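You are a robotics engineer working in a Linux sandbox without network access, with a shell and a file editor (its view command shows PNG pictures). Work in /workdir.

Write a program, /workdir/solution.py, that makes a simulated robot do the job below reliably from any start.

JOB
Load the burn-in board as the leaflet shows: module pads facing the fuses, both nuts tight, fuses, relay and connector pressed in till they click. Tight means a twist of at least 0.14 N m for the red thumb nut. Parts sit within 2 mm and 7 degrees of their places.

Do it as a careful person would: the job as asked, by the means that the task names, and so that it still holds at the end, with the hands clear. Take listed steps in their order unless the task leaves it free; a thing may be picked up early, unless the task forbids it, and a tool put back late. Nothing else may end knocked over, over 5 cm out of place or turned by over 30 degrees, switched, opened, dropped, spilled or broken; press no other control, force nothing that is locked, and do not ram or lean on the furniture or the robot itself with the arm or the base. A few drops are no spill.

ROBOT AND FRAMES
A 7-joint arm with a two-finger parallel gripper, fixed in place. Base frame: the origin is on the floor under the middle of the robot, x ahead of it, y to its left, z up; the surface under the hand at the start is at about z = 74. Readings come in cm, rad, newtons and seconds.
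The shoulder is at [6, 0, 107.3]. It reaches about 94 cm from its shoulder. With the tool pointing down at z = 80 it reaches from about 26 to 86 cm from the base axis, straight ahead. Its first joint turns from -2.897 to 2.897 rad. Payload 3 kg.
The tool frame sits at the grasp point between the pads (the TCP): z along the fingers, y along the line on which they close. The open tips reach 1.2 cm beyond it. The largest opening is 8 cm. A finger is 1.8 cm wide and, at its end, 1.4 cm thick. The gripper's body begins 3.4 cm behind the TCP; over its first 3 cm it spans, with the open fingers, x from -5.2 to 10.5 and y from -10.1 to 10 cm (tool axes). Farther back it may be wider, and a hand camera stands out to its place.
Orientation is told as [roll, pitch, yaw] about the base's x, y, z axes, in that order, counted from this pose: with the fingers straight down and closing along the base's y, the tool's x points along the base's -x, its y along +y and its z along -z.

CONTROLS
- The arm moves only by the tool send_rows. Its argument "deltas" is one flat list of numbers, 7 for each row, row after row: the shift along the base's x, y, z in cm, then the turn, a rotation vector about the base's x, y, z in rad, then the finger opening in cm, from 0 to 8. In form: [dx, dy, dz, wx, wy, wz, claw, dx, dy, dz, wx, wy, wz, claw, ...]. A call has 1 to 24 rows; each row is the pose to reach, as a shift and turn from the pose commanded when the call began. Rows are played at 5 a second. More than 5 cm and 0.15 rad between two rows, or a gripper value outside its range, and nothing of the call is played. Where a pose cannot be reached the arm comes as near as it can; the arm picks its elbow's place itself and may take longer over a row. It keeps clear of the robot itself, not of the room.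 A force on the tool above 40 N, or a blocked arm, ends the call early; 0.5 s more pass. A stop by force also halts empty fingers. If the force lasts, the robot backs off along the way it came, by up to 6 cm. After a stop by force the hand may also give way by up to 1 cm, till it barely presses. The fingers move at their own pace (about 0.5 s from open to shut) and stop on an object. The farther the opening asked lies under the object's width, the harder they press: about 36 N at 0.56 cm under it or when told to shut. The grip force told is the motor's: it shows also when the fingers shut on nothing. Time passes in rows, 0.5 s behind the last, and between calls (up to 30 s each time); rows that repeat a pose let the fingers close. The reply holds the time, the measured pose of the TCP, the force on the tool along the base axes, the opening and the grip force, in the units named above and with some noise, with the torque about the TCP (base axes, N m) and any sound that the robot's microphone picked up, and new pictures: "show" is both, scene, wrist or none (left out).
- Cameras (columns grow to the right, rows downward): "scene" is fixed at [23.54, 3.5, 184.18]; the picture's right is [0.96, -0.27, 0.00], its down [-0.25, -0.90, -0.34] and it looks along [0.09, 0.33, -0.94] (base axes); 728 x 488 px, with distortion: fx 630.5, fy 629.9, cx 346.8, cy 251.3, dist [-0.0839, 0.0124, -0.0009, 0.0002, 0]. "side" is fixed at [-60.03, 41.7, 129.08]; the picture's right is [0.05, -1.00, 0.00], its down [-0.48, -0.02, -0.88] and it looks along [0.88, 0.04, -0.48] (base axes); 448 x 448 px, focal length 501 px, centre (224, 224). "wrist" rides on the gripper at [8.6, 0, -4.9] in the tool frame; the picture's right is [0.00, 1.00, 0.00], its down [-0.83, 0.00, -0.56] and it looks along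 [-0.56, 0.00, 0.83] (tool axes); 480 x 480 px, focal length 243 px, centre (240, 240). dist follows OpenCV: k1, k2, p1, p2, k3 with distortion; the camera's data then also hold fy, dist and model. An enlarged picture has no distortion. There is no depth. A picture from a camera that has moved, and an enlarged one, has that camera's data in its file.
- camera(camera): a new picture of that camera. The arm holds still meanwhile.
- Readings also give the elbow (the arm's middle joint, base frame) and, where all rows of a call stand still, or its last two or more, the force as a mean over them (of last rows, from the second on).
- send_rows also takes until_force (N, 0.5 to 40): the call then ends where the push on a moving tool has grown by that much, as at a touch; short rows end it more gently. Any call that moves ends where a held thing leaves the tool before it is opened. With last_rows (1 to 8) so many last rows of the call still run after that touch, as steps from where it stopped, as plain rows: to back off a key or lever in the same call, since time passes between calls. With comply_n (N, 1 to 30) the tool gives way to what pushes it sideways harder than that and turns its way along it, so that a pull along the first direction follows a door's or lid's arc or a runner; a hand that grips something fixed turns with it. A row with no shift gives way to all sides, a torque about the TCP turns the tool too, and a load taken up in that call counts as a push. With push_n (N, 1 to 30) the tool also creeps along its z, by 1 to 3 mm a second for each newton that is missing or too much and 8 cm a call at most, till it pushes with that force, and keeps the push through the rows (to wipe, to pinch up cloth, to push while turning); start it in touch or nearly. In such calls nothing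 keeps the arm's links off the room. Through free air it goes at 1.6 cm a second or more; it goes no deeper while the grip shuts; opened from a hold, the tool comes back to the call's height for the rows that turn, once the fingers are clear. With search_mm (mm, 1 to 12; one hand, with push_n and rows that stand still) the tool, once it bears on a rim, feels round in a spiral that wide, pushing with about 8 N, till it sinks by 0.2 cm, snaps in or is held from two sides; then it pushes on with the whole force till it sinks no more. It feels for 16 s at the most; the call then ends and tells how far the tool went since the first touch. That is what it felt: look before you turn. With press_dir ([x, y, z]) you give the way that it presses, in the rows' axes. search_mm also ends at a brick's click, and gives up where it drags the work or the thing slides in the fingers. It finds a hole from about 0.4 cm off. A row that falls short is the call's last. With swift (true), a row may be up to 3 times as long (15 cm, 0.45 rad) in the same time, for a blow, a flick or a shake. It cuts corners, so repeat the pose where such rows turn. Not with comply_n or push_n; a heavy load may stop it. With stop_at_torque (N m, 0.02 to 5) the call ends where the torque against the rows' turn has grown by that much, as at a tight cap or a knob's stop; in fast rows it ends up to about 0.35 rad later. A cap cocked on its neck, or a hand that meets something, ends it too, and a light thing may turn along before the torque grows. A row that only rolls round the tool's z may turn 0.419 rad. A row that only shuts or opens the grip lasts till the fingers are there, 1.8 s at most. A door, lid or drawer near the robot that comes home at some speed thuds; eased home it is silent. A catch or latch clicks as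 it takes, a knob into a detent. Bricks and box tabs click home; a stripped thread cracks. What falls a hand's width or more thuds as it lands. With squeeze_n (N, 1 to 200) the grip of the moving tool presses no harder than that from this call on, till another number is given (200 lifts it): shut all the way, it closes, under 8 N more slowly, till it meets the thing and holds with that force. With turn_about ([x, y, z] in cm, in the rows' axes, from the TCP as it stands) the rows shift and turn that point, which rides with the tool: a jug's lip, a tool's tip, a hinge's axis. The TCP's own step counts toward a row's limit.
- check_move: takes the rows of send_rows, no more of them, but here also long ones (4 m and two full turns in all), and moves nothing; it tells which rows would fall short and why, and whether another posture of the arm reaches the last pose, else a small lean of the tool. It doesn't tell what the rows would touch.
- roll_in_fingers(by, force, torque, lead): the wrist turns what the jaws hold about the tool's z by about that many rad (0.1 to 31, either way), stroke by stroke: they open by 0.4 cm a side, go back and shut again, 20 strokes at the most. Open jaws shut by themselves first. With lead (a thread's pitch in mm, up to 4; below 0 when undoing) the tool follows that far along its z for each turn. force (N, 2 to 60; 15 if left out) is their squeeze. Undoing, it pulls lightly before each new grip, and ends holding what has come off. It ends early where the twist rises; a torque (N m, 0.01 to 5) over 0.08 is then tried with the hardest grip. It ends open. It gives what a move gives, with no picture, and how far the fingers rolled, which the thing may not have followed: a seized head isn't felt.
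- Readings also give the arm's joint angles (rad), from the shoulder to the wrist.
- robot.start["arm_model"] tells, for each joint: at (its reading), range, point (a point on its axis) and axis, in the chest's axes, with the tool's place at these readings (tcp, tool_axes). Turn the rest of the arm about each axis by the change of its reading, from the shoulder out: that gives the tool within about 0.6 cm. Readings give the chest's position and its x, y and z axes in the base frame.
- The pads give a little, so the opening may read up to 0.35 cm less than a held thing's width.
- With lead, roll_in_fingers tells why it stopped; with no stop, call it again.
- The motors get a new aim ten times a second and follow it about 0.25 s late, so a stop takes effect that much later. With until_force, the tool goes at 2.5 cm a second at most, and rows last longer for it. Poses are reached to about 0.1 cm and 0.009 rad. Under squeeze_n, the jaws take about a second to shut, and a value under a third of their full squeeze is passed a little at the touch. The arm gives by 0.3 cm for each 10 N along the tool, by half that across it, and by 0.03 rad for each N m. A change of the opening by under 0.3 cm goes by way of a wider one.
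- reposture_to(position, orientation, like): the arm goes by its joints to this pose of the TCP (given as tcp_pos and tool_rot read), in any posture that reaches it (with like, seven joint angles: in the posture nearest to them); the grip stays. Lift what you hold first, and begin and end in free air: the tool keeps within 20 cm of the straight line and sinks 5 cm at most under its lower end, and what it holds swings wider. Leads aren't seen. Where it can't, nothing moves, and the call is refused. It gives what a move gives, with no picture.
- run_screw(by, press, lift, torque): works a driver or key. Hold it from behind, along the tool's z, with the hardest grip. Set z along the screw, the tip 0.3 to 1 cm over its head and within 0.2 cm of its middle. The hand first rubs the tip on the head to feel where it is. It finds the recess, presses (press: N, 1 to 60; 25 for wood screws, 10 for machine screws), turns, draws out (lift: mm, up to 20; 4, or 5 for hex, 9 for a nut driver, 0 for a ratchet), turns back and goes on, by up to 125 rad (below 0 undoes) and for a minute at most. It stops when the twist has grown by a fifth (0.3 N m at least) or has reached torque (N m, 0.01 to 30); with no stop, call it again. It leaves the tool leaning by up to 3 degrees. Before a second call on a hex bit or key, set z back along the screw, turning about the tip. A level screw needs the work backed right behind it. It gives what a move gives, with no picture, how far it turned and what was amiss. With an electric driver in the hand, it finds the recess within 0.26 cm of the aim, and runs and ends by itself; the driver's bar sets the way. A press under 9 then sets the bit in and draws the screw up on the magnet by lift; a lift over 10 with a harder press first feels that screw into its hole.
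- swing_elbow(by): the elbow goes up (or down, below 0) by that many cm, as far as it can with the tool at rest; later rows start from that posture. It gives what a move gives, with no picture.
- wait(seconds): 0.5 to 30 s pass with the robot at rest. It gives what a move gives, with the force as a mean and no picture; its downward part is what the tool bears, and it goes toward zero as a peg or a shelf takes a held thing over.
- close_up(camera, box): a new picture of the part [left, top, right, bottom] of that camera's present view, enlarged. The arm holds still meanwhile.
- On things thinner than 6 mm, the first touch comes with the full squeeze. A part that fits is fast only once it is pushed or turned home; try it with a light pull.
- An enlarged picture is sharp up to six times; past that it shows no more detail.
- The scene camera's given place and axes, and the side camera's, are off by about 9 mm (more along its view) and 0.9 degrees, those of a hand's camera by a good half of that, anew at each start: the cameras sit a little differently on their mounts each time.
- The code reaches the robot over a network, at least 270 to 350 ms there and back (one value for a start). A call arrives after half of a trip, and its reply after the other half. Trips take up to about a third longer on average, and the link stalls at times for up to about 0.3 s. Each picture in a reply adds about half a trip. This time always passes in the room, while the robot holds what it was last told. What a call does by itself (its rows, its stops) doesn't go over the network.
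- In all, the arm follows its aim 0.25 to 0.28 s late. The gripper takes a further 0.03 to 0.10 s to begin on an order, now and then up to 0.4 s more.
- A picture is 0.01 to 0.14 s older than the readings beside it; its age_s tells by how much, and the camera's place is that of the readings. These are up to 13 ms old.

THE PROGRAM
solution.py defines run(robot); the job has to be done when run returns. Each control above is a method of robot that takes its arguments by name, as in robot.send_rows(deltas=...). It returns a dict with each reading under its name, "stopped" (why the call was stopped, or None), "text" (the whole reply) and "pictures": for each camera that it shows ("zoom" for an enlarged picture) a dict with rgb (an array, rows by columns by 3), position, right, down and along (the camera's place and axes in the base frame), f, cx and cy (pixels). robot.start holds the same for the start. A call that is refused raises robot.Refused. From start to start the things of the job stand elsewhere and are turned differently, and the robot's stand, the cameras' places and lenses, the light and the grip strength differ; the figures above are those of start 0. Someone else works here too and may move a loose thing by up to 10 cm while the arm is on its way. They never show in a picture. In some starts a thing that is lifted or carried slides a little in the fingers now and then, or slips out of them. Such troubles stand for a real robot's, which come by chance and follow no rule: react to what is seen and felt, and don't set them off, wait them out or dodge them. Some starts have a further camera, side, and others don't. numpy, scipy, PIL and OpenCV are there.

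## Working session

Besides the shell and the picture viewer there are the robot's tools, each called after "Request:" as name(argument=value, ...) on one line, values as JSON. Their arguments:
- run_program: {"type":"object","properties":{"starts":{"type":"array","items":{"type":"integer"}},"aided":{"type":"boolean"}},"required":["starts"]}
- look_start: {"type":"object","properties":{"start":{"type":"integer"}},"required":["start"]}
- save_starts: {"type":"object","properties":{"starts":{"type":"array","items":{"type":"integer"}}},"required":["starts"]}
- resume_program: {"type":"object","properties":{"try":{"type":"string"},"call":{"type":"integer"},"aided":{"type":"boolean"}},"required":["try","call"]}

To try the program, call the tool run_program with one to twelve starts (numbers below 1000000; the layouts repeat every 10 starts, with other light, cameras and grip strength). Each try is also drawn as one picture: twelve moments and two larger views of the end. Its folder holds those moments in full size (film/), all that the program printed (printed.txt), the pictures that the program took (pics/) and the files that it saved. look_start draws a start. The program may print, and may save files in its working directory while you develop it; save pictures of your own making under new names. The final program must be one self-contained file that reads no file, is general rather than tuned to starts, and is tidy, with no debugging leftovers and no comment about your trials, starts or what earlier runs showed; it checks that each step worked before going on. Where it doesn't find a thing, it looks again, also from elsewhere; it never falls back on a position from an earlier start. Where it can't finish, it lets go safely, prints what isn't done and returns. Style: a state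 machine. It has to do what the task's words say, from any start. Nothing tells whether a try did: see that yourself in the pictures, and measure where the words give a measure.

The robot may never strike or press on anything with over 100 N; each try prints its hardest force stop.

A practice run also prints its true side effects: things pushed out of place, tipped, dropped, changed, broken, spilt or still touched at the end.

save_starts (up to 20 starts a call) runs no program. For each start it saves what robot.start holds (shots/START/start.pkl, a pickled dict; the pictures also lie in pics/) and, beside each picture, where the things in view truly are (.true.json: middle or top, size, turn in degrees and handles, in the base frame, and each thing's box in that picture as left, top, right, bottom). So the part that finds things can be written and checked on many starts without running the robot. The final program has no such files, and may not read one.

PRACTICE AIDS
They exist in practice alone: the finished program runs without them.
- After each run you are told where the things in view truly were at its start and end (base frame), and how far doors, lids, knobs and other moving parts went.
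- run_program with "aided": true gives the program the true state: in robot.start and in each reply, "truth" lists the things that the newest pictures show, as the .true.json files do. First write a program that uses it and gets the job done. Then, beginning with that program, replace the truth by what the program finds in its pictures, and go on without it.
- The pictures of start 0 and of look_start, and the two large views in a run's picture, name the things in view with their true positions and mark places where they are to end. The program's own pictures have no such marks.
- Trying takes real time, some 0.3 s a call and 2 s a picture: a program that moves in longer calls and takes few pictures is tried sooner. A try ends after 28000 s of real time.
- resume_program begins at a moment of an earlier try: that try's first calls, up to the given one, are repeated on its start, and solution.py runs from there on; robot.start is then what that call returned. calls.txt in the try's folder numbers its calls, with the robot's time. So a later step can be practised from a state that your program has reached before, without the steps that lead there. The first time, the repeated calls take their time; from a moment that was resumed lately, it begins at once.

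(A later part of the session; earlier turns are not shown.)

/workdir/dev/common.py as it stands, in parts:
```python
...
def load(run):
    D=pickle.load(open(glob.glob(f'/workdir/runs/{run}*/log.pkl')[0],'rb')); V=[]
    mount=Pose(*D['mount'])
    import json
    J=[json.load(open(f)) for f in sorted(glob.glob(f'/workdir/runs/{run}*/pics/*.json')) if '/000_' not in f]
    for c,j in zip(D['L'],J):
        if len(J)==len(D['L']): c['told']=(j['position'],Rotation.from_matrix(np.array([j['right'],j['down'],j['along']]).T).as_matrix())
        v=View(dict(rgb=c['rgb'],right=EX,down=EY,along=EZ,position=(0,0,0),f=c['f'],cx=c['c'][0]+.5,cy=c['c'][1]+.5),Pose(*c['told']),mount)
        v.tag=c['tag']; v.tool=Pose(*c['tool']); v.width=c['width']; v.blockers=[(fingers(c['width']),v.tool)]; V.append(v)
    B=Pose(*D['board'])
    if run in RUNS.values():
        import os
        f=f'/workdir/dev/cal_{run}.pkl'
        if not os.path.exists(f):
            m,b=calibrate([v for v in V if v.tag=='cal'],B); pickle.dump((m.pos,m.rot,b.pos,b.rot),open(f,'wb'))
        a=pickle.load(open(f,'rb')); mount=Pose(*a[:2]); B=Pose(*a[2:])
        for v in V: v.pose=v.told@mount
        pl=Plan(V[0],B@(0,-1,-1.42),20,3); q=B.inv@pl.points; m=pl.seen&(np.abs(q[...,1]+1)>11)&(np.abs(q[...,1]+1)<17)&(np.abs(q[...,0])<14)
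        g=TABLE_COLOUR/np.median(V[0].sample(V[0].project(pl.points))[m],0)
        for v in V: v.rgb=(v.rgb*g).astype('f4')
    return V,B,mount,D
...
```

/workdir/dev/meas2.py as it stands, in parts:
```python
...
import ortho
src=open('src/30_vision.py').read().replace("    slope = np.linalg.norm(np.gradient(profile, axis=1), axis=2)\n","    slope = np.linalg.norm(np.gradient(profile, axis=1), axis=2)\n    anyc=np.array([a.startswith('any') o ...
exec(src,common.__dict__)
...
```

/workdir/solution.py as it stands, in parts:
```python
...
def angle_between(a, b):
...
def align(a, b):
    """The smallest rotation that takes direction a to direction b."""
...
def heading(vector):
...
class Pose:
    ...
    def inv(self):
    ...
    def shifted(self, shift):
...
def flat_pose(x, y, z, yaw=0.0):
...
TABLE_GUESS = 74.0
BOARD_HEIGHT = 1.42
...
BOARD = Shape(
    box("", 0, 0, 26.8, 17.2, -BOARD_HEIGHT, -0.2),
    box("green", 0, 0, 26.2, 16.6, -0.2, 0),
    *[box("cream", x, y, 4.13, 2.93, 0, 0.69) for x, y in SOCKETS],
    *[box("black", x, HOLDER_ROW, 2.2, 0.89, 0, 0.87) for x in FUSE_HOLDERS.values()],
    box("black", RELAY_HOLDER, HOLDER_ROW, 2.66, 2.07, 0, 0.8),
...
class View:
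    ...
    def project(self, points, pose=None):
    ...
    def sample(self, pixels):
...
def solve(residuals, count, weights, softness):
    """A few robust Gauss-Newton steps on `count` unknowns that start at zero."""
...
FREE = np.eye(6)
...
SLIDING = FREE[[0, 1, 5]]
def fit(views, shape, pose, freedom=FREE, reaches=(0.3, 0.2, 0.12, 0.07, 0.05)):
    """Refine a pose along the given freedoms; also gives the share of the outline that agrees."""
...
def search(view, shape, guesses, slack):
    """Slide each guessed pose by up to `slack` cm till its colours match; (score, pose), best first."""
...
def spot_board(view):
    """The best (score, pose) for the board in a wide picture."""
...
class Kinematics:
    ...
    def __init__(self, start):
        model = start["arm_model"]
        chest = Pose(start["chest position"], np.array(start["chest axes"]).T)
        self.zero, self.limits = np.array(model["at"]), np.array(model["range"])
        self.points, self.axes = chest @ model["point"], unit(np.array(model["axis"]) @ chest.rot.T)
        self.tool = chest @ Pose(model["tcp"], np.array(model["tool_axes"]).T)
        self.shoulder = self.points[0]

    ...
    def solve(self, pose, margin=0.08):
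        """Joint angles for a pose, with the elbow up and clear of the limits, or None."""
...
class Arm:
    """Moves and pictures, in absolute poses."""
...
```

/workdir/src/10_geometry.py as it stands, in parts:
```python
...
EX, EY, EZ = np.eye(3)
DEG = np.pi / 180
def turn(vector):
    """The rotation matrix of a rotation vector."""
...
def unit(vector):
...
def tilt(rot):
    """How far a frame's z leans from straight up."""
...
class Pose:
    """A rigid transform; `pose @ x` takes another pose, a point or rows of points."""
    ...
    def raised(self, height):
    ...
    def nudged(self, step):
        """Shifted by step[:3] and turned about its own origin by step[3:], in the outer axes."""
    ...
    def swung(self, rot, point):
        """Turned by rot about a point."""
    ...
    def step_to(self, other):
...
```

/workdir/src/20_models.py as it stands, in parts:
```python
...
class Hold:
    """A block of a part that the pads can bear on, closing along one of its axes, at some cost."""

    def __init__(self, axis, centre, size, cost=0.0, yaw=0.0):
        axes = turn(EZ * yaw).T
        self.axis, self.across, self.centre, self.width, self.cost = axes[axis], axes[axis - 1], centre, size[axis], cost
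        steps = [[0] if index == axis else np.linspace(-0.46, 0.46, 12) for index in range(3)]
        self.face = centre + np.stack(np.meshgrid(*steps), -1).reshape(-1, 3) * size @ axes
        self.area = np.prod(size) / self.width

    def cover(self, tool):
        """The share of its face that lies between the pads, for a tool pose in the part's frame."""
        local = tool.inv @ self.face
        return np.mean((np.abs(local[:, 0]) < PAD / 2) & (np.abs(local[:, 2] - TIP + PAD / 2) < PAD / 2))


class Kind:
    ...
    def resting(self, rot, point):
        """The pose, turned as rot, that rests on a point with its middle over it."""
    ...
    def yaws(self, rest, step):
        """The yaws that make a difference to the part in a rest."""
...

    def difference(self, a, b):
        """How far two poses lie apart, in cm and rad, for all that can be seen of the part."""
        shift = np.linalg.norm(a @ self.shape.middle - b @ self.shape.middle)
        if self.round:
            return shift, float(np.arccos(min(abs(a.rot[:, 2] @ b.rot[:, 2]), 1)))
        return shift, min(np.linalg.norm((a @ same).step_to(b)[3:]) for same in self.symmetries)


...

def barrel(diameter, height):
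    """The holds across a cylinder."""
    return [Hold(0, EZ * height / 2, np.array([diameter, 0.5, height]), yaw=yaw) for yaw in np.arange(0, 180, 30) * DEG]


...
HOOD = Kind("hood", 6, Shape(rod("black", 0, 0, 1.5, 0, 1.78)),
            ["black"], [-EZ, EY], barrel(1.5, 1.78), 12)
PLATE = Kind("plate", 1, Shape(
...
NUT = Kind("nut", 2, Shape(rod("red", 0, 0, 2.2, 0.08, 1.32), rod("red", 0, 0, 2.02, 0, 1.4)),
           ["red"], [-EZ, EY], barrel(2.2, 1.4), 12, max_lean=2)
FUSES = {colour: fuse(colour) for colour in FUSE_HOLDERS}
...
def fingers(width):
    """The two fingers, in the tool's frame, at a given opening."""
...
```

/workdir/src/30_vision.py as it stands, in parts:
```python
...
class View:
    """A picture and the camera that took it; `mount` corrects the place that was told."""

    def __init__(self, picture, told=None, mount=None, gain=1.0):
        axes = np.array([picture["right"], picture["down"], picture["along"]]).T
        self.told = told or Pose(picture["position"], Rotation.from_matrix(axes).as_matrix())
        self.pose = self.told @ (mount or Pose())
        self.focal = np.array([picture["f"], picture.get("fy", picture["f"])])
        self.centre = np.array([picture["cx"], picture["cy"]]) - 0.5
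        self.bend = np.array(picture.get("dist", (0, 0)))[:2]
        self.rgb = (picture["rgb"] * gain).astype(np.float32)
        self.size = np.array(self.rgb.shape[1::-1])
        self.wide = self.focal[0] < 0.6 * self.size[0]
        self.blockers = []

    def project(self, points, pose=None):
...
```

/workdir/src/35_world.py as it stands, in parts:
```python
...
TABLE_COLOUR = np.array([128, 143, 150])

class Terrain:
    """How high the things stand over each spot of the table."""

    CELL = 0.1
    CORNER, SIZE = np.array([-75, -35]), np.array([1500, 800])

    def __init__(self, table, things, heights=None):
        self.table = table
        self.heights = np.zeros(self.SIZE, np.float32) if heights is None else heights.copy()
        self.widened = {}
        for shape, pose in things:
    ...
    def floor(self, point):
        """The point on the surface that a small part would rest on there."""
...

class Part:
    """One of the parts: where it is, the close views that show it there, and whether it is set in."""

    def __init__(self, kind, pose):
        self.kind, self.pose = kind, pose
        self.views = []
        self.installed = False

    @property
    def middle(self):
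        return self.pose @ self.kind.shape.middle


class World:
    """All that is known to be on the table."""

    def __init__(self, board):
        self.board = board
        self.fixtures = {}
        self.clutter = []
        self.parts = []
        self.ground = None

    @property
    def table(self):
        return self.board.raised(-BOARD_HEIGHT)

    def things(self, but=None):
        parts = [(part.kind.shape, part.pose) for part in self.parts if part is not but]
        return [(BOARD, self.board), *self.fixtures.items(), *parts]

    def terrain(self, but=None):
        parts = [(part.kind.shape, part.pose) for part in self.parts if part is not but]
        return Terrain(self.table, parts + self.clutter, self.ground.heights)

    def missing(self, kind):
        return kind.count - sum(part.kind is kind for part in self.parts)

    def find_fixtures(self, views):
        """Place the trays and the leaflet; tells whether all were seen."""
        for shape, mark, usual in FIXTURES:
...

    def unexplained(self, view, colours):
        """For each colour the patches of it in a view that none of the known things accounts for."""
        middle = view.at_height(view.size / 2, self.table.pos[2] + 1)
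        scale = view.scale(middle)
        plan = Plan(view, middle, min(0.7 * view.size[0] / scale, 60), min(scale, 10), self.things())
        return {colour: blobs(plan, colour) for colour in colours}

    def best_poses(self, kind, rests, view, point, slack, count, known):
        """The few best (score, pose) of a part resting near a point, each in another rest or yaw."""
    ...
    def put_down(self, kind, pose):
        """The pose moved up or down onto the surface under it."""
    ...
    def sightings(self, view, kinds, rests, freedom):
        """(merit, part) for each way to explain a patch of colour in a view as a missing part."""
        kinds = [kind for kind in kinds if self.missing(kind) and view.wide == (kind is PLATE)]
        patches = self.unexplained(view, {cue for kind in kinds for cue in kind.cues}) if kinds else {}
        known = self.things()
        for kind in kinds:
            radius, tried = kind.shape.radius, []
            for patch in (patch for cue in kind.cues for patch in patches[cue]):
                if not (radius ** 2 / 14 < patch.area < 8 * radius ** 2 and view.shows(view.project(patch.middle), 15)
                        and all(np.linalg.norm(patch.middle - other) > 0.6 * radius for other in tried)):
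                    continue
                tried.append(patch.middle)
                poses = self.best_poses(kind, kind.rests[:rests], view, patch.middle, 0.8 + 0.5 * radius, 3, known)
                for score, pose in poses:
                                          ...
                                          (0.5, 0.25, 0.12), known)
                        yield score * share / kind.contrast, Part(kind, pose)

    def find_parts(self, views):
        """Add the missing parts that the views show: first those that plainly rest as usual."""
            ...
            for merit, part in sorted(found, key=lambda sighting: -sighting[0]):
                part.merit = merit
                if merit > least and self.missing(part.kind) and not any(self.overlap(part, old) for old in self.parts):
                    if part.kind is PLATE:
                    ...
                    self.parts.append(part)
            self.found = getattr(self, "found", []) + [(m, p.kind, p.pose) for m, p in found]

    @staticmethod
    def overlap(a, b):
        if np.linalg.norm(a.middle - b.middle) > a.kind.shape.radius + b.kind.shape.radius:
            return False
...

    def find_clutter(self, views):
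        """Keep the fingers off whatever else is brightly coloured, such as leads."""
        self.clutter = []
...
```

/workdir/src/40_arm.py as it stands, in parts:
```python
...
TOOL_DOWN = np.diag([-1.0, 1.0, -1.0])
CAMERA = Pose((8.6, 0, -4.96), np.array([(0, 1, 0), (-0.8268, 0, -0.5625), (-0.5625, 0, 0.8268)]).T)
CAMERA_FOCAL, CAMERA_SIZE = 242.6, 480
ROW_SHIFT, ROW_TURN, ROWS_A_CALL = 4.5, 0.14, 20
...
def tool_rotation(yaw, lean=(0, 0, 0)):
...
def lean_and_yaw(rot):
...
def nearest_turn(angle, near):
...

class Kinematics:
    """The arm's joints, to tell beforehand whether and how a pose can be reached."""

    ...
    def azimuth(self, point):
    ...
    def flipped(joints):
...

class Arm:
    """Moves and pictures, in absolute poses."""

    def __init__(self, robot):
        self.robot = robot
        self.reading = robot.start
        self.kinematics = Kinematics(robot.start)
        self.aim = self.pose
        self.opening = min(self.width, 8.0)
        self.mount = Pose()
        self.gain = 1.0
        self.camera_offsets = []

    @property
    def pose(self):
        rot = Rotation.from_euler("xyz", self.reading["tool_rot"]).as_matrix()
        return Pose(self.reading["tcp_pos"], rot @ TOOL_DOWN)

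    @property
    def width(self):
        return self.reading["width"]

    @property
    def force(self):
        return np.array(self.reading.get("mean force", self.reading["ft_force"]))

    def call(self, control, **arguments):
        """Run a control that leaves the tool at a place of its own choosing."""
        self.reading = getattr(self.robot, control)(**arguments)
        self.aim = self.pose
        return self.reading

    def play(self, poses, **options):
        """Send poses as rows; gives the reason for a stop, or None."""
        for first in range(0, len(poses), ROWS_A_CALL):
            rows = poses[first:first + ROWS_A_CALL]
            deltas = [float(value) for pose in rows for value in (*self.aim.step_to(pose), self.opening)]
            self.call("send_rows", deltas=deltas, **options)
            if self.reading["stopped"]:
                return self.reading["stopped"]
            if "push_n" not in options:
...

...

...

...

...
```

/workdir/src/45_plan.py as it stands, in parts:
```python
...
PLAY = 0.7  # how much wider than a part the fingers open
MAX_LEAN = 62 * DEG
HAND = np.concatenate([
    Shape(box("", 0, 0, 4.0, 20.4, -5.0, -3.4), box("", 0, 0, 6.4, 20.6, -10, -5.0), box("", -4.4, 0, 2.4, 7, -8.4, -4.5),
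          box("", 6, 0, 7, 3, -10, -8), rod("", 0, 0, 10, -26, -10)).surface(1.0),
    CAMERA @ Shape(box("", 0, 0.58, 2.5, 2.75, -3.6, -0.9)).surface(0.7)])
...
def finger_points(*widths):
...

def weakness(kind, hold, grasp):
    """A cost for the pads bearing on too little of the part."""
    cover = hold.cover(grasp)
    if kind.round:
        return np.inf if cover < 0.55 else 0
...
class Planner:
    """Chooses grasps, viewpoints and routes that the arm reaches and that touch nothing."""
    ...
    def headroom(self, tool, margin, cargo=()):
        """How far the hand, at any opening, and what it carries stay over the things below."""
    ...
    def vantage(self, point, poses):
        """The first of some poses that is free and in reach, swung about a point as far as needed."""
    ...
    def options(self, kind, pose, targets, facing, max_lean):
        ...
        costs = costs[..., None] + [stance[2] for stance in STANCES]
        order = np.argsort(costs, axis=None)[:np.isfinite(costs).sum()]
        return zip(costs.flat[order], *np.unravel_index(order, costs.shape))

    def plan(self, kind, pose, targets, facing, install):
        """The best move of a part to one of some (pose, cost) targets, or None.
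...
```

```bash
cd /workdir; python3 - <<'E'
p='src/20_models.py'; s=open(p).read()
s=s.replace('''    """A block of a part that the pads can bear on, closing along one of its axes, at some cost."""

    def __init__(self, axis, centre, size, cost=0.0, yaw=0.0):
        axes = turn(EZ * yaw).T
''','''    """A block of a part that the pads can bear on, closing along one of its axes, at some cost.

    With a `yaw` it is a strip down the side of an upright cylinder.
    """

    def __init__(self, axis, centre, size, cost=0.0, yaw=None):
        self.round = yaw is not None
        axes = turn(EZ * (yaw or 0.0)).T
''')
s=s.replace('''def barrel(diameter, height):
    """The holds across a cylinder."""
    return [Hold(0, EZ * height / 2, np.array([diameter, 0.5, height]), yaw=yaw) for yaw in np.arange(0, 180, 30) * DEG]
''','''def barrel(low, high, diameter, x=0.0, cost=0.0):
    """The holds across a cylinder."""
    centre, size = np.array([x, 0, (low + high) / 2]), np.array([diameter, 0.5, high - low])
    return [Hold(0, centre, size, cost, yaw) for yaw in np.arange(0, 180, 30) * DEG]
''')
s=s.replace("barrel(1.5, 1.78)","barrel(0, 1.78, 1.5)").replace("barrel(2.2, 1.4)","barrel(0, 1.4, 2.2)")
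s=s.replace('''    def difference(self, a, b):''','''    def squared(self, pose, along):
        """A round part's pose spun so that its x is level, and `along` if the part stands on end."""
        if not self.round:
            return pose
        axis = pose.rot[:, 2] * np.copysign(1, pose.rot[2, 2])
        level = unit(np.cross(EZ, axis) if axis[2] < 0.98 else along - axis * (axis @ along))
        rot = np.c_[level, np.cross(axis, level), axis]
        return Pose(pose @ self.shape.middle - rot @ self.shape.middle, rot)

    def difference(self, a, b):''')
open(p,'w').write(s)

p='src/45_plan.py'; s=open(p).read()
s=s.replace('''def weakness(kind, hold, grasp):
    """A cost for the pads bearing on too little of the part."""
    cover = hold.cover(grasp)
    if kind.round:''','''def weakness(hold, grasp):
    """A cost for the pads bearing on too little of the part."""
    cover = hold.cover(grasp)
    if hold.round:''').replace("weakness(kind, hold, grasp)","weakness(hold, grasp)")
s=s.replace('''        order = np.argsort(costs, axis=None)[:np.isfinite(costs).sum()]
''','''        order = np.flatnonzero(np.isfinite(costs))
        order = order[np.argsort(costs.flat[order])]
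''')
s+='''
    def spots(self):
        """A few places on the table, roomy and in easy reach, to lay a part down on."""
        table, step = self.terrain.table, 5
        room = cv2.distanceTransform(np.uint8(self.terrain.heights < 0.05), cv2.DIST_L2, 3)[::step, ::step]
        flat = np.moveaxis(np.indices(room.shape), 0, -1) * step * Terrain.CELL + Terrain.CORNER
        points = table @ np.dstack([flat, np.zeros(room.shape)])
        reach = np.linalg.norm((points - self.kinematics.shoulder)[..., :2], axis=-1)
        merit = np.minimum(room * Terrain.CELL, 5.5) - 0.08 * np.abs(reach - 50) - 0.01 * np.abs(flat[..., 0])
        merit[(np.abs(flat - STAGING_MIDDLE) > STAGING_HALF).any(-1) | (room * Terrain.CELL < 3)] = -np.inf
        for _ in range(3):
            best = np.unravel_index(merit.argmax(), merit.shape)
            if merit[best] > -np.inf:
                yield points[best]
            merit[np.linalg.norm(flat - flat[best], axis=-1) < 12] = -np.inf

    def staging(self, kind, pose, slots, facing):
        """A move that lays a part down where it can be taken better, if possible so as to go in from there."""
        for rest in kind.rests:
            fallback = None
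            for spot in self.spots():
                targets = []
                for yaw in kind.yaws(rest, 30 * DEG):
                    staged = kind.resting(self.terrain.table.rot @ turn(EZ * yaw) @ rest, spot)
                    onward = self.plan(kind, staged, slots, facing, True)
                    targets += [(staged @ same, onward.cost if onward else DEAD_END) for same in kind.symmetries]
                move = self.plan(kind, pose, targets, facing, False)
                if move and move.cost < DEAD_END:
                    return move
                fallback = fallback or move
            if fallback:
                return fallback
        return None

    def route(self, start, goal, cargo):
        """Waypoints between two waypoints: up as far as needed, across, round the leaflet if need be, and down."""
        table, found = self.terrain.table, []
        middle = [(a + b) / 2 for a, b in zip(start, goal)]
        depth = (table.inv @ middle[0])[1]
        for shift in {0, np.clip(depth + 2, 0, 12), np.clip(depth + 12, 0, 25)}:
            path = [start, Waypoint(middle[0] - shift * table.rot[:, 1], *middle[1:]), goal] if shift else [start, goal]
            poses = rows_through(path)
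            needed = [(pose.pos[2], 1.2 - self.headroom(pose, 2, cargo)) for pose in poses]
            cruise = max((z + lift for z, lift in needed if lift > 0), default=0)
            path = [start, *(point.at_least(cruise) for point in path), goal]
            found.append((len(rows_through(path)), shift, path))
        return min(found)[2]
'''
s=s.replace("MAX_LEAN = 62 * DEG\n","""MAX_LEAN = 62 * DEG
STAGING_MIDDLE, STAGING_HALF = (0, -3), (48, 14)  # the part of the table to lay things down on
DEAD_END = 20  # the cost of laying a part down where it will have to be moved once more
""")
open(p,'w').write(s)

p='src/40_arm.py'; s=open(p).read()
s=s.replace('''class Kinematics:''','''class Waypoint(namedtuple("Waypoint", "pos lean yaw")):
    """A tool pose whose yaw keeps count of whole turns, so that the last joint stays in its range."""

    def at_least(self, z):
        return self._replace(pos=np.r_[self.pos[:2], max(self.pos[2], z)])


def rows_through(waypoints):
    """Poses a row apart along straight lines between waypoints, with a pause at each."""
    poses = []
    for start, end in zip(waypoints, waypoints[1:]):
        shift, lean, yaw = (b - a for a, b in zip(start, end))
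        count = int(np.ceil(max(np.linalg.norm(shift) / ROW_SHIFT, (np.linalg.norm(lean) + abs(yaw)) / ROW_TURN) - 1e-3))
        poses += [Pose(start.pos + shift * t, tool_rotation(start.yaw + yaw * t, start.lean + lean * t))
                  for t in np.minimum(np.arange(1, count + 2) / max(count, 1), 1)] if count else []
    return poses


class Kinematics:''')
a=s.index("class Arm:")
s=s[:a]+'''class Arm:
    """Moves and pictures, in absolute poses."""

    def __init__(self, robot):
        self.robot = robot
        self.reading = robot.start
        self.kinematics = Kinematics(robot.start)
        self.mount, self.gain = Pose(), 1.0
        self.bias, self.biases = np.zeros(3), []
        self.aim = self.pose
        self.opening = min(self.width, 8.0)
        self.heard = ""

    @property
    def pose(self):
        rot = Rotation.from_euler("xyz", self.reading["tool_rot"]).as_matrix()
        return Pose(self.reading["tcp_pos"] + self.bias, rot @ TOOL_DOWN)

    @property
    def joints(self):
        return np.array(self.reading["joint angles"])

    @property
    def width(self):
        return self.reading["width"]

    @property
    def force(self):
        return np.array(self.reading.get("mean force", self.reading["ft_force"]))

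    def call(self, control, **arguments):
        """Run a control that leaves the tool at a place of its own choosing."""
        self.reading = getattr(self.robot, control)(**arguments)
        self.aim = self.pose
        self.heard += str(self.reading.get("sound", ""))
        return self.reading

    def play(self, poses, **options):
        """Send poses as rows; gives the reason for a stop, or None."""
        for first in range(0, len(poses), ROWS_A_CALL):
            rows = poses[first:first + ROWS_A_CALL]
            deltas = [float(value) for pose in rows for value in (*self.aim.step_to(pose), self.opening)]
            self.call("send_rows", deltas=deltas, **options)
            if self.reading["stopped"]:
                return self.reading["stopped"]
            if "push_n" not in options:
                self.aim = rows[-1]
        return None

    def line(self, goal, pace=ROW_SHIFT, **options):
        """Go straight from the commanded pose to a goal, by `pace` cm a row."""
        step = self.aim.step_to(goal)
        count = int(max(np.linalg.norm(step[:3]) / pace, np.linalg.norm(step[3:]) / ROW_TURN)) + 1
        return self.play([self.aim.nudged(step * row / count) for row in range(1, count + 1)], **options)

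    def shift(self, height, pace=ROW_SHIFT, **options):
        return self.line(self.aim.raised(height), pace, **options)

    def through(self, waypoints):
        """Go through free air by way of waypoints."""
        stopped = self.play(rows_through(waypoints))
        lag = self.aim.step_to(self.pose)
        self.aim = self.aim.nudged(lag * (0.3 if np.linalg.norm(lag[:3]) < 1 else 1))
        return stopped

    def waypoint(self, pose, joints):
        """A pose as a waypoint, with the yaw on the turn that these joint angles give it."""
        lean, yaw = lean_and_yaw(pose.rot)
        return Waypoint(pose.pos, lean, nearest_turn(yaw, self.kinematics.azimuth(pose.pos) - joints[6]))

    def reposture(self, pose, joints):
        angles = Rotation.from_matrix(pose.rot @ TOOL_DOWN).as_euler("xyz")
        return self.call("reposture_to", position=pose.pos.tolist(), orientation=angles.tolist(), like=joints.tolist())

    def settle(self, goal, tolerance, tries=4):
        """Work off the joints' stiction until the tool stands over the goal."""
        for _ in range(tries):
            error = self.pose.step_to(goal)
            twisted = np.linalg.norm(error[3:]) > 0.009
            if np.linalg.norm(error[:2]) < tolerance and abs(error[2]) < 3 * tolerance and not twisted:
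                break
            self.play([self.aim.nudged(error * np.repeat([0.7, 0.7 * twisted], 3))])

    def grip(self, opening):
        self.opening = float(np.clip(opening, 0, 8))
        return self.play([self.aim])

    def look(self, point=None, half=None):
        """A picture from the hand, enlarged to show `half` cm to each side of a point."""
        if point is None:
            picture = self.robot.camera(camera="wrist")["pictures"]["wrist"]
        else:
            local = (self.pose @ CAMERA @ self.mount).inv @ point
            scale = CAMERA_FOCAL / max(local[2], 3.0)
            size = np.clip(half * scale, CAMERA_SIZE / 12, CAMERA_SIZE / 2)
            middle = np.clip(CAMERA_SIZE / 2 + local[:2] * scale, size, CAMERA_SIZE - size)
            corners = [float(value) for value in (*(middle - size), *(middle + size))]
            picture = self.robot.close_up(camera="wrist", box=corners)["pictures"]["zoom"]
        view = View(picture, self.mount, self.gain)
        view.tool = view.told @ CAMERA.inv
        view.blockers = [(fingers(self.width), view.tool)]
        # The tool's reading is a little off from the camera's, by which all things are placed.
        self.biases.append(view.tool.pos - self.reading["tcp_pos"])
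        self.bias = np.median(self.biases, axis=0)
        return view
'''
open(p,'w').write(s)
p='src/30_vision.py'; s=open(p).read()
s=s.replace("def __init__(self, picture, told=None, mount=None, gain=1.0):","def __init__(self, picture, mount=None, gain=1.0):").replace('self.told = told or Pose(','self.told = Pose(').replace("        self.blockers = []\n","        self.tool, self.blockers = None, []\n")
open(p,'w').write(s)
p='dev/common.py'; s=open(p).read()
s=s.replace("""v=View(dict(rgb=c['rgb'],right=EX,down=EY,along=EZ,position=(0,0,0),f=c['f'],cx=c['c'][0]+.5,cy=c['c'][1]+.5),Pose(*c['told']),mount)""","""R=c['told'][1]; v=View(dict(rgb=c['rgb'],right=R[:,0],down=R[:,1],along=R[:,2],position=c['told'][0],f=c['f'],cx=c['c'][0]+.5,cy=c['c'][1]+.5),mount)""")
open(p,'w').write(s)
E
grep -n "sound\|click" -r runs/00[2-8]*/printed.txt runs/00[2-8]*/calls.txt | head -5; head -c 900 runs/010_start0/calls.txt; python3 -c "
import pickle;print(pickle.load(open('shots/2/start.pkl','rb'))['text'][:1500])"
```

```text
1 3.1 s send_rows
2 3.4 s camera
3 7.4 s send_rows
4 7.7 s close_up
5 11.6 s send_rows
6 11.9 s close_up
7 14.9 s send_rows
8 15.3 s close_up
9 17.1 s send_rows
10 17.4 s close_up
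11 19.3 s send_rows
12 19.8 s close_up
13 21.6 s send_rows
14 21.9 s close_up
15 23.8 s send_rows
16 24.1 s close_up
17 27.2 s send_rows
18 27.5 s close_up
19 33.2 s send_rows
20 33.7 s camera
21 34.2 s close_up
22 34.7 s close_up
23 35.2 s close_up
24 35.7 s close_up
25 39.4 s send_rows
26 39.7 s camera
27 40.2 s close_up
28 40.7 s close_up
29 41.2 s close_up
30 41.7 s close_up
clock: 0.0
tcp_pos: [-8.53, 40.15, 98.65]
tool_rot: [0.0, 0.0, 0.0]
ft_force: [-1.3, 0.4, -0.5]
ft_torque: [0.01, 0.0, 0.04]
width: 8.03
finger_force: 0.0
joint angles: [1.471, -0.267, 0.45, 2.573, 0.159, 0.815, 1.799]
elbow: [2.52, -0.8, 139.72]
chest position: [-0.0, -0.0, 107.31]
chest axes: [[1.0, 0.0, 0.0], [0.0, 1.0, 0.0], [0.0, 0.0, 1.0]]
```

```bash
cd /workdir; python3 - <<'E'
p='src/35_world.py'; s=open(p).read()
a=s.index("class Part:"); b=s.index("    def unexplained(")
s=s[:a]+'''class Part:
    """One of the parts: where it is, whether it is set in, and how often it has given trouble."""

    def __init__(self, kind, pose):
        self.kind, self.pose = kind, pose
        self.installed, self.troubles = False, 0

    @property
    def middle(self):
        return self.pose @ self.kind.shape.middle


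class World:
    """All that is known to be on the table."""

    def __init__(self, board):
        self.board = board
        self.fixtures = {shape: board @ usual for shape, _, usual in FIXTURES}
        self.clutter, self.parts, self.refuted = [], [], []
        self.ground = self.lay_ground()

    @property
    def table(self):
        return self.board.raised(-BOARD_HEIGHT)

    def lay_ground(self):
        return Terrain(self.table, [(BOARD, self.board), *self.fixtures.items()])

    def things(self, but=None):
        parts = [(part.kind.shape, part.pose) for part in self.parts if part is not but]
        return [(BOARD, self.board), *self.fixtures.items(), *parts]

    def terrain(self, but=None):
        parts = [(part.kind.shape, part.pose) for part in self.parts if part is not but]
        return Terrain(self.ground.table, parts + self.clutter, self.ground.heights)

    def loose(self, kind=None):
        return [part for part in self.parts if not part.installed and kind in (None, part.kind)]

    def missing(self, kind):
        return kind.count - sum(part.kind is kind for part in self.parts)

    def move_board(self, board):
        """Take a new pose for the board, and for all that is set into it."""
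        for part in self.parts:
            if part.installed:
                part.pose = board @ self.board.inv @ part.pose
        self.board = board
        if np.abs(self.ground.table.step_to(self.table) * (1, 1, 1, 10, 10, 10)).max() > 0.08:
            self.ground = self.lay_ground()

    def find_board(self, view):
        """Place the board anew from a picture of all of it; tells whether it was seen."""
        guesses = [self.board.nudged(np.r_[0, 0, 0, 0, 0, yaw]) for yaw in np.arange(-30, 31, 3) * DEG]
        for start in (self.board, search(view, BOARD, guesses, 12)[0][1]):
            on_it = [(part.kind.shape, start @ self.board.inv @ part.pose) for part in self.parts if part.installed]
            board, share = fit([view], BOARD, start, SLIDING, (0.6, 0.3, 0.15, 0.1), on_it)
            if share > 0.5:
                self.move_board(board)
                return True
        return False

    def find_fixtures(self, views):
        """Place the trays and the leaflet; tells whether all were seen."""
        shares = []
        for shape, mark, usual in FIXTURES:
            guesses = [(self.board @ usual).nudged(np.r_[0, 0, 0, 0, 0, yaw]) for yaw in np.arange(-24, 25, 2) * DEG]
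            starts = [self.fixtures[shape], *(search(view, mark, guesses, 14)[0][1] for view in views if view.wide)]
            fits = [fit(views, shape, start, SLIDING, (2, 1, 0.5, 0.25, 0.12)) for start in starts]
            self.fixtures[shape], share = max(fits, key=lambda result: result[1])
            shares.append(share)
        self.ground = self.lay_ground()
        return min(shares) > 0.3

'''+s[b:]
s=s.replace('''                        yield score * share / kind.contrast, Part(kind, pose)
''','''                        part = Part(kind, pose)
                        doubt = sum(old.kind is kind and self.overlap(part, old) for old in self.refuted)
                        yield score * share / kind.contrast * 0.75 ** doubt, part
''')
s=s.replace('''                part.merit = merit
''','').replace('''            self.found = getattr(self, "found", []) + [(m, p.kind, p.pose) for m, p in found]
''','')
s=s.replace('''    @staticmethod
    def overlap(a, b):''','''    def locate(self, part, views):
        """Place a part exactly from close views in two directions; tells whether it is there."""
        kind, others = part.kind, self.things(but=part)
        rests = kind.rests[:1 if kind is PLATE else None]
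        starts = [self.put_down(kind, pose) for _, pose in self.best_poses(kind, rests, views[0], part.middle, 2.5, 4, others)]
        fits = [fit(views, kind.shape, start, FREE, (0.6, 0.4, 0.25, 0.15, 0.1), others) for start in (part.pose, *starts)]
        pose, share = max(fits, key=lambda result: result[1])
        part.share = share
        if share < 0.45:
            return False
        pose = kind.squared(pose, self.board.rot[:, 0])
        ups = [(same.rot.T @ rest[2]) for rest in kind.rests for same in kind.symmetries]
        up = pose.rot @ max(ups, key=lambda up: up @ pose.rot[2])
        resting = self.put_down(kind, pose.swung(align(up, EZ), pose @ kind.shape.middle))
        shift, angle = kind.difference(pose, resting)
        part.snap = (round(shift, 3), round(angle, 3))
        if shift < 0.12 and angle * kind.shape.radius < 0.12:
            pose = fit(views, kind.shape, resting, SLIDING, (0.12, 0.07), others)[0]
        part.pose = kind.squared(pose, self.board.rot[:, 0])
        return True

    @staticmethod
    def overlap(a, b):''')
s=s.replace('''

class Terrain:''','''

def white_balance(view, board):
    """The gains that give the table before and behind the board its usual colour."""
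    spots = np.array([(x, y, -BOARD_HEIGHT) for x in range(-12, 13) for y in (-16, -14, -12, 11, 13)])
    return TABLE_COLOUR / np.maximum(np.median(view.sample(view.project(board @ spots)[None])[0], axis=0), 30)


class Terrain:''')
open(p,'w').write(s)
E
cat > src/50_job.py <<'E'


# ----------------------------------------------------------------------------------------- job

# Stations for the hand camera: its place in the board's frame, and the hand's yaw, pitch and roll.
OVERVIEW = ((0, -13, 43), 0, 0.2, 0)
CALIBRATION = [((0, 0, 30), 0, 0.55, 0), ((-14, -3, 24), -1.4, 0, 0), ((-16, -14, 28), 0, 0, 0),
               ((0, -10, 26), 0, 0, -0.5), ((0, -9, 17), 0, 0, 0), ((0, -10, 26), 0, 0, 0.5),
               ((16, -14, 28), 0, 0, 0), ((14, -3, 24), 1.4, 0, 0)]
# Where a part is to lie in the tool's frame for the first and for the second of its close-ups.
CLOSE_UPS = [[(7, 0, 11), (4, 7, 11), (4, -7, 11)], [(0, 0, 6), (0, 0, 10)]]
NUT_TORQUE, NUT_LEAD = 0.22, 1.0
TRIES_A_STEP = 10


class Setback(Exception):
    """Something has not worked; the job goes on by freeing the hand and looking again."""


class Job:
    """The state machine: each state is a method that acts and returns the next state."""

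    def __init__(self, robot):
        self.arm = Arm(robot)
        self.world = self.planner = None
        self.done = {}  # the parts that are set in, by the slot's name
        self.slot = self.part = self.move = None
        self.held = None  # the pose, in the tool's frame, of the part in the hand
        self.installing = False
        self.tries = self.surveys = 0

    def run(self, state):
        while state:
            try:
                state = state()
            except (Setback, self.arm.robot.Refused) as setback:
                print(f"{self.slot.name if self.slot else 'setting up'}: {setback}")
                self.tries += 1
                state = self.recover if self.tries < 2 * TRIES_A_STEP else self.finish

    # ---- getting about

    def replan(self, but=None):
        self.planner = Planner(self.arm.kinematics, self.world.terrain(but))

    def check(self, stopped):
        if stopped:
            raise Setback(stopped)

    def travel(self, goal, flipped=False):
        """Take the tool through free air to a pose."""
        arm, joints = self.arm, self.planner.joints(goal, flipped)
        if joints is None:
            raise Setback("out of reach")
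        if arm.kinematics.flipped(arm.joints):
            self.check(arm.shift(max(self.world.board.pos[2] + 22 - arm.aim.pos[2], 0)))
            arm.reposture(self.turning_place, arm.kinematics.solve(self.turning_place))
        if flipped:
            self.travel(self.turning_place)
            arm.reposture(goal.raised(18), joints)
            self.check(arm.through([arm.waypoint(pose, joints) for pose in (arm.aim, goal)]))
        else:
            cargo = () if self.held is None else self.held @ self.part.kind.points
            start, end = arm.waypoint(arm.aim, arm.joints), arm.waypoint(goal, joints)
            self.check(arm.through(self.planner.route(start, end, cargo)))
        if np.abs(arm.pose.step_to(goal) * (1, 1, 1, 15, 15, 15)).max() > 1.2:
            raise Setback("the arm fell short")

    @property
    def turning_place(self):
        """A pose in free air before the board, for turning the wrist over."""
        return Pose(self.world.board @ (0, -6, 26), tool_rotation(heading(self.world.board.rot[:, 1])))

    def view_from(self, point, poses):
        pose = self.planner.vantage(point, poses)
        if pose is None:
            raise Setback("no place to look from")
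        self.travel(pose)

    def go_to_station(self, eye, yaw, pitch, roll, subject=(0, 0, 0)):
        board = self.world.board
        rot = tool_rotation(heading(board.rot[:, 1]) + yaw) @ turn((roll, pitch, 0))
        self.arm.opening = 8.0
        self.view_from(board @ subject, [Pose(board @ eye - rot @ CAMERA.pos, rot)])

    # ---- states: finding things

    def find_board(self):
        """Find the board roughly, in the scene picture or else by looking round from the hand."""
        score, board = spot_board(View(self.arm.robot.camera(camera="scene")["pictures"]["scene"]))
        guesses = [board] if score > 0.2 else []
        guesses += [flat_pose(6 + 50 * np.cos(azimuth), 50 * np.sin(azimuth), TABLE_GUESS + 8, azimuth - np.pi / 2)
                    for azimuth in (0, 0.8, -0.8, 1.6, -1.6)]
        for guess in guesses:
            self.world = World(guess)
            self.replan()
            self.go_to_station(*OVERVIEW)
            view = self.arm.look()
            score, board = spot_board(view)
            if score > 0.3:
                self.world = World(board)
                self.arm.gain = self.arm.gain * white_balance(view, board)
                return self.calibrate
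        raise Setback("the board is not in sight")

    def calibrate(self):
        """Work out how the hand camera sits, from views of the board."""
        self.replan()
        views = []
        for station in CALIBRATION:
            self.go_to_station(*station)
            views.append(self.arm.look(self.world.board.pos, 16))
        result = calibrate(views, self.world.board)
        if result is None:
            raise Setback("the camera could not be calibrated")
        self.arm.mount, self.world = result[0], World(result[1])
        return self.survey

    def survey(self):
        """Look over the whole table, each time from other places, and find all that is loose."""
        world, arm, round_ = self.world, self.arm, self.surveys
        self.surveys += 1
        self.replan()
        self.go_to_station(*OVERVIEW)
        views = [arm.look()]
        if not world.find_board(views[0]):
            raise Setback("the board is not where it was")
        for x in (-28, 28):
            aside = (0, 9, -9)[round_ % 3]
            self.go_to_station((x + aside, -7, 45 - abs(aside)), aside * 0.04, 0.25, 0, (x, 0, 0))
            views.append(arm.look())
            views += [arm.look(world.board @ (x + dx, y, -1), 18) for dx in (-14, 14) for y in (-12, 13)]
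        if not world.find_fixtures(views):
            raise Setback("a tray or the leaflet is not in sight")
        world.parts = [part for part in world.parts if part.installed]
        world.find_parts(views)
        world.find_clutter(views)
        return self.choose

    def look_nearby(self):
        """Look for a part round the place where it was last seen."""
        place = self.world.ground.floor(self.part.middle)
        if self.part in self.world.parts:
            self.world.parts.remove(self.part)
        self.replan()
        self.arm.opening = 8.0
        rot = tool_rotation(self.arm.kinematics.azimuth(place))
        self.view_from(place, [Pose(place - rot @ (0, 0, 28), rot)])
        self.world.find_parts([self.arm.look(), self.arm.look(place, 14)])
        return self.choose

    # ---- states: one part after the other

    def targets(self):
        """The poses that the part may have in its slot."""
        seat = self.world.board @ self.slot.pose
        if self.slot.kind is HOOD:
            module = self.done[self.slot.name.replace("hood", "module")]
            seat = Pose(np.r_[(module.pose @ (LENS, 0, 2))[:2], seat.pos[2]], seat.rot)
        return [(seat @ same, 0) for same in self.slot.kind.symmetries]

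    def plan(self, part, staging):
        """The best move for a part straight into the slot, or else, if allowed, to a better place."""
        self.replan(but=part)
        facing = self.arm.aim.rot[:, 0]
        move = self.planner.plan(part.kind, part.pose, self.targets(), facing, True)
        self.installing = move is not None
        return move or staging and self.planner.staging(part.kind, part.pose, self.targets(), facing)

    def choose(self):
        """Take the leaflet's next step, and the part that is easiest to get for it."""
        slot = next((slot for slot in STEPS if slot.name not in self.done), None)
        if slot is not self.slot:
            self.slot, self.tries = slot, 0
        if slot is None or self.tries >= TRIES_A_STEP:
            return self.finish
        choices = []
        for part in self.world.loose(slot.kind):
            move = self.plan(part, staging=False)
            choices.append(((move.cost if move else 10) + 3 * part.troubles, len(choices), part, move))
            if choices[-1][0] < 0.5:
                break
        if not choices:
            self.tries += 1
            return self.survey
        self.part, self.move = min(choices)[2:]
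        return self.inspect

    def inspect(self):
        """Place the part exactly from two close-ups, and plan its move."""
        part, arm = self.part, self.arm
        yaw = lean_and_yaw((part.pose @ self.move.grasp).rot)[1] if self.move else arm.kinematics.azimuth(part.middle)
        rot, radius = tool_rotation(yaw), part.kind.shape.radius
        self.replan()
        arm.opening = 8.0
        views = []
        for offsets in CLOSE_UPS:
            self.view_from(part.middle, [Pose(part.middle - rot @ (offset + EZ * (radius - 1.5)), rot) for offset in offsets])
            views.append(arm.look(part.middle, radius + 2))
        if not self.world.locate(part, views):
            self.world.refuted.append(part)
            raise Setback("the part is not where it was seen")
        self.move = self.plan(part, staging=True)
        if not self.move:
            raise Setback("no room to take the part")
        return self.pick

    def pick(self):
        """Come down round the part, close on it and lift it."""
        arm, part, hold = self.arm, self.part, self.move.hold
        goal = part.pose @ self.move.grasp
        above = goal.raised((part.pose @ part.kind.points)[:, 2].max() + 0.8
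                            - (goal @ finger_points(hold.width))[:, 2].min())
        self.replan()
        arm.opening = hold.width + PLAY
        self.travel(above.raised(1.5))
        self.check(arm.line(above, 1.0))
        arm.settle(above, 0.08)
        arm.shift(goal.pos[2] + 0.3 - arm.pose.pos[2], 0.5, until_force=4)
        if not arm.reading["stopped"]:
            arm.shift(goal.pos[2] - arm.pose.pos[2] - 0.05, 0.2, until_force=3)
        if arm.pose.pos[2] - goal.pos[2] > 0.25:
            raise Setback("the fingers came down on something")
        arm.grip(0)
        if not -0.45 < arm.width - hold.width < 0.2:
            raise Setback(f"the fingers closed to {arm.width:.2f} cm, not on the part")
        held = arm.pose.inv @ part.pose
        held = held.swung(align(held.rot @ hold.axis, EY * np.sign(held.rot[1] @ hold.axis)), held @ hold.centre)
        self.held = held.shifted(-EY * (held @ hold.centre)[1])
        self.replan(but=part)
        self.check(arm.shift(2.0, 0.7))
        return self.carry if self.installing else self.lay_down

    def lay_down(self):
        """Lay the part down at a better place."""
        arm, part = self.arm, self.part
        goal = self.move.target @ self.held.inv
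        self.travel(goal.raised(3))
        self.check(arm.shift(goal.pos[2] + 0.8 - arm.pose.pos[2], 0.7))
        arm.shift(-1.3, 0.2, until_force=2)
        self.let_go()
        self.tries += 0.5
        return self.choose

    def let_go(self):
        arm = self.arm
        self.part.pose, self.held = arm.pose @ self.held, None
        arm.grip(self.move.hold.width + PLAY)
        self.check(arm.shift(1.5, 0.5))
        self.check(arm.shift(4))

    def carry(self):
        """Bring the part over its slot, and see how it sits in the hand and where the board is."""
        arm = self.arm
        self.travel((self.move.target @ self.held.inv).raised(self.slot.depth + 3), self.move.flipped)
        self.check(arm.shift(-1.5, 0.8))
        view = arm.look(arm.pose @ self.held @ self.part.kind.shape.middle, 5.5)
        return self.insert

    def insert(self):
        """Lower the part into its slot, feeling for the mouth if it does not go straight in."""
        arm, slot = self.arm, self.slot
        seated = self.move.target @ self.held.inv
        mouth = seated.raised(slot.depth + 0.3)
        arm.line(arm.aim.nudged(arm.pose.step_to(mouth)), 0.5, until_force=5)
        arm.settle(mouth, 0.04)
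        arm.shift(seated.pos[2] - 0.2 - arm.pose.pos[2], 0.2, until_force=5)
        if slot.kind is NUT:
            return self.tighten
        if arm.pose.pos[2] - seated.pos[2] > 0.6 * slot.depth:
            arm.play([arm.aim] * 4, push_n=8, search_mm=4, press_dir=[0, 0, -1])
        if arm.pose.pos[2] - seated.pos[2] > 0.6 * slot.depth:
            raise Setback("the part does not go in")
        self.let_go()
        return self.verify

    def tighten(self):
        """Run the nut down its stud till it is tight."""
        for _ in range(6):
            reading = self.arm.call("roll_in_fingers", by=31, lead=NUT_LEAD, torque=NUT_TORQUE)
            if reading["stopped"]:
                break
        self.let_go()
        return self.verify

    def verify(self):
        """See that the part sits in its slot."""
        part = self.part
        view = self.arm.look(self.move.target @ part.kind.shape.middle, part.kind.shape.radius + 2.5)
        part.pose, share = fit([view], part.kind.shape, self.move.target, SLIDING, others=self.world.things(but=part))
        part.share = share
        part.installed = True
        self.done[self.slot.name] = part
        return self.choose

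    # ---- states: clearing up

    def recover(self):
        """Free the hand and look again."""
        return self.finish

    def finish(self):
        """Draw the hand away and tell what is not done."""
        self.arm.shift(5)
        for slot in STEPS:
            if slot.name not in self.done:
                print(f"not done: {slot.name}")


def run(robot):
    job = Job(robot)
    job.run(job.find_board)
E
cat > dev/hook.py <<'E'
import pickle,time,io,base64,traceback,builtins,zlib
_G={id(o):(n,) for n,o in list(globals().items()) if isinstance(o,(Shape,Kind))}
for _i,_k in enumerate(KINDS):
    _G[id(_k)]=('K',_i); _G[id(_k.shape)]=('KS',_i)
    for _j,_h in enumerate(_k.holds): _G[id(_h)]=('H',_i,_j)
for _i,_s in enumerate(STEPS): _G[id(_s)]=('S',_i)
def _back(t):
    return KINDS[t[1]] if t[0]=='K' else KINDS[t[1]].shape if t[0]=='KS' else KINDS[t[1]].holds[t[2]] if t[0]=='H' else STEPS[t[1]] if t[0]=='S' else globals()[t[0]]
class _P(pickle.Pickler):
    def persistent_id(s,o):
        if isinstance(o,type) and globals().get(o.__name__) is o: return (o.__name__,)
        if isinstance(o,(Terrain,Planner)) or o is _S.get('robot',0): return ('_NONE',)
        return _G.get(id(o))
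    def reducer_override(s,o):
        if isinstance(o,tuple) and hasattr(o,'_fields'): return type(o),tuple(o)
        if type(o).__name__ in('Pose','Part','World','Arm','Job','Kinematics','Shape','Move') and not isinstance(o,type):
            d=dict(o.__dict__)
            if isinstance(o,Arm): d['reading']={k:v for k,v in d['reading'].items() if k not in('pictures','arm_model')}
            return object.__new__,(type(o),),d
        return NotImplemented
class _U(pickle.Unpickler):
    def persistent_load(s,t): return _back(t)
_NONE=None; _S={'n':0,'pics':0}; _LOG=[]; _ST=[]
def _dumps(o):
    b=io.BytesIO(); _P(b,4).dump(o); return b.getvalue()
def _loads(b): return _U(io.BytesIO(b)).load()
def log(*a): _LOG.append(' '.join(str(x) for x in a))
class _Robot:
    def __init__(s,r): s._r=r; s.start=r.start; s.Refused=r.Refused
    def __getattr__(s,name):
        def f(**k):
            job=_S.get('job'); opts={a:(np.round(b,2).tolist() if not isinstance(b,str) else b) for a,b in k.items() if a not in('deltas','box','camera')}
            try: r=getattr(s._r,name)(**k)
            except s._r.Refused as e:
                log('   REFUSED',name,opts,e); raise
            _S['n']+=1
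            if name in('camera','close_up'):
                _S['pics']+=1; _ST.append(('pic',_S['n'],_S['pics'],_S.get('state'),_dumps(job))); log(f"   {_S['n']} pic {_S['pics']}")
            elif 'tcp_pos' in r and job:
                B=job.world.board if job.world else Pose(); d=np.reshape(k.get('deltas',[0]*7),(-1,7))
                extra={a:b for a,b in r.items() if a not in('stopped','clock','tcp_pos','tool_rot','ft_force','ft_torque','width','finger_force','joint angles','elbow','chest position','chest axes','text','pictures','mean force','truth')}
                log(f"   {_S['n']} t{r['clock']:.0f}",name if name!='send_rows' else f"r{len(d)} {(d[-1,:3]@B.rot).round(2).tolist()}",opts or '','->',(B.inv@(r['tcp_pos']+job.arm.bias)).round(2).tolist(),'F',(np.array(r.get('mean force',r['ft_force']))@B.rot).round(1).tolist(),'w',r['width'],r['stopped'] or '',extra or '')
            return r
        return f
def _wrap(name):
    f=getattr(Job,name)
    def g(self):
        _S['state']=name; _ST.append(('state',_S['n'],_S['pics'],name,_dumps(self))); t=time.process_time()
        log(f"== {name} @{_S['n']} {self.slot.name if self.slot else ''}")
        if STOP(self,name): return None
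        try: return f(self)
        except Setback as e: log('   SETBACK',e); raise
        finally:
            B=self.world.board if self.world else Pose(); p=self.part
            if name in('inspect','verify') and p: log('   part',(B.inv@p.middle).round(2),'tilt',round(tilt(p.pose.rot)/DEG,1),'share',round(getattr(p,'share',0),2),getattr(p,'snap',''))
            if name=='inspect' and self.move:
                m=self.move; log('   move',self.installing,'cost',round(m.cost,2),'lean',[round(angle_between((q@m.grasp).rot[:,2],-EZ)/DEG) for q in (p.pose,m.target)],'area',round(m.hold.cover(m.grasp)*m.hold.area,2),'flip',m.flipped,'tool',(B.inv@p.pose@m.grasp).pos.round(2),(B.inv@m.target@m.grasp).pos.round(2))
            if name=='survey': log('   missing',[k.name for k in KINDS if self.world.missing(k)],'mount',Pose().step_to(self.arm.mount).round(4),'board',B.pos.round(2),round(heading(B.rot[:,0])/DEG,2),'bias',self.arm.bias.round(3))
            if time.process_time()-t>4: log('   cpu',round(time.process_time()-t,1))
    g.__name__=name; setattr(Job,name,g)
def STOP(job,name): return False
RESUME=None
def PREP(job): pass
_STATES='find_board calibrate survey look_nearby choose inspect pick lay_down carry insert tighten press verify recover put_back review finish nudge clear_way'.split()
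def run(robot):
    for n in _STATES:
        if hasattr(Job,n): _wrap(n)
    rob=_S['robot']=_Robot(robot); t0=time.time()
    if RESUME:
        _S['n'],name,b=RESUME; job=_loads(zlib.decompress(base64.b64decode(b))); job.arm.robot=rob
        if job.world: job.world.ground=job.world.lay_ground(); job.replan(job.part if job.held is not None else None)
        state=getattr(job,name)
    else: job=Job(rob); state=job.find_board
    _S['job']=job
    try:
        state=PREP(job) or state; job.run(state)
    except Exception: log(traceback.format_exc()); print(traceback.format_exc()[-1200:])
    print('real',round(time.time()-t0),'sim',job.arm.reading['clock'],'calls',_S['n'],'pics',_S['pics'],'done',len(job.done))
    open('log.txt','w').write('\n'.join(_LOG)+'\n'); pickle.dump(_ST,open('states.pkl','wb'))
E
cat > dev/build.py <<'E'
"""build.py [dev] [stop=EXPR] [resume=RUN:CALL] [extra.py ...]"""
import sys,glob,pickle,zlib,base64
s=''.join(open(f).read().strip('\n')+'\n\n\n' for f in sorted(glob.glob('/workdir/src/*.py'))).rstrip()+'\n'
if sys.argv[1:]: s+='\n\n'+open('/workdir/dev/hook.py').read()
for f in sys.argv[1:]:
    if f.startswith('stop='): s+=f'\ndef STOP(job,name): return {f[5:]}\n'
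    elif f.startswith('resume='):
        r,c=f[7:].split(':')[:2]; d=glob.glob(f'/workdir/runs/{r}*')[0]; L=[e for e in pickle.load(open(d+'/states.pkl','rb')) if e[0]=='state' and e[1]==int(c)]
        e=([e for e in L if e[3]==f[7:].split(':')[-1]] or L)[0]; print(d,e[3])
        s+=f'\nRESUME=({e[1]},{e[3]!r},{base64.b64encode(zlib.compress(e[4]))!r})\n'
    elif f!='dev': s+='\n\n'+open(f).read()
compile(s,'solution.py','exec'); open('/workdir/solution.py','w').write(s)
E
python3 dev/build.py "stop=len(job.done)>=3" && python3 -c "
import solution as S,pickle
class R: start=pickle.load(open('shots/2/start.pkl','rb')); Refused=ValueError
r=S._S['robot']=S._Robot(R); j=S.Job(r); j.world=S.World(S.flat_pose(30,40,75)); j.part=S.Part(S.HOOD,S.Pose()); j.move=S.Move(S.Pose(),S.HOOD.holds[0],S.Pose(),0,0); j.slot=S.STEPS[1]; b=S._dumps(j); print(len(b)); k=S._loads(b); print(k.move,k.slot is j.slot)"
```

```text
4166
Move(grasp=<solution.Pose object at 0x7f79e4503fb0>, hold=<solution.Hold object at 0x7f79e6e0ad50>, target=<solution.Pose object at 0x7f79e4528110>, flipped=0, cost=0) True
```

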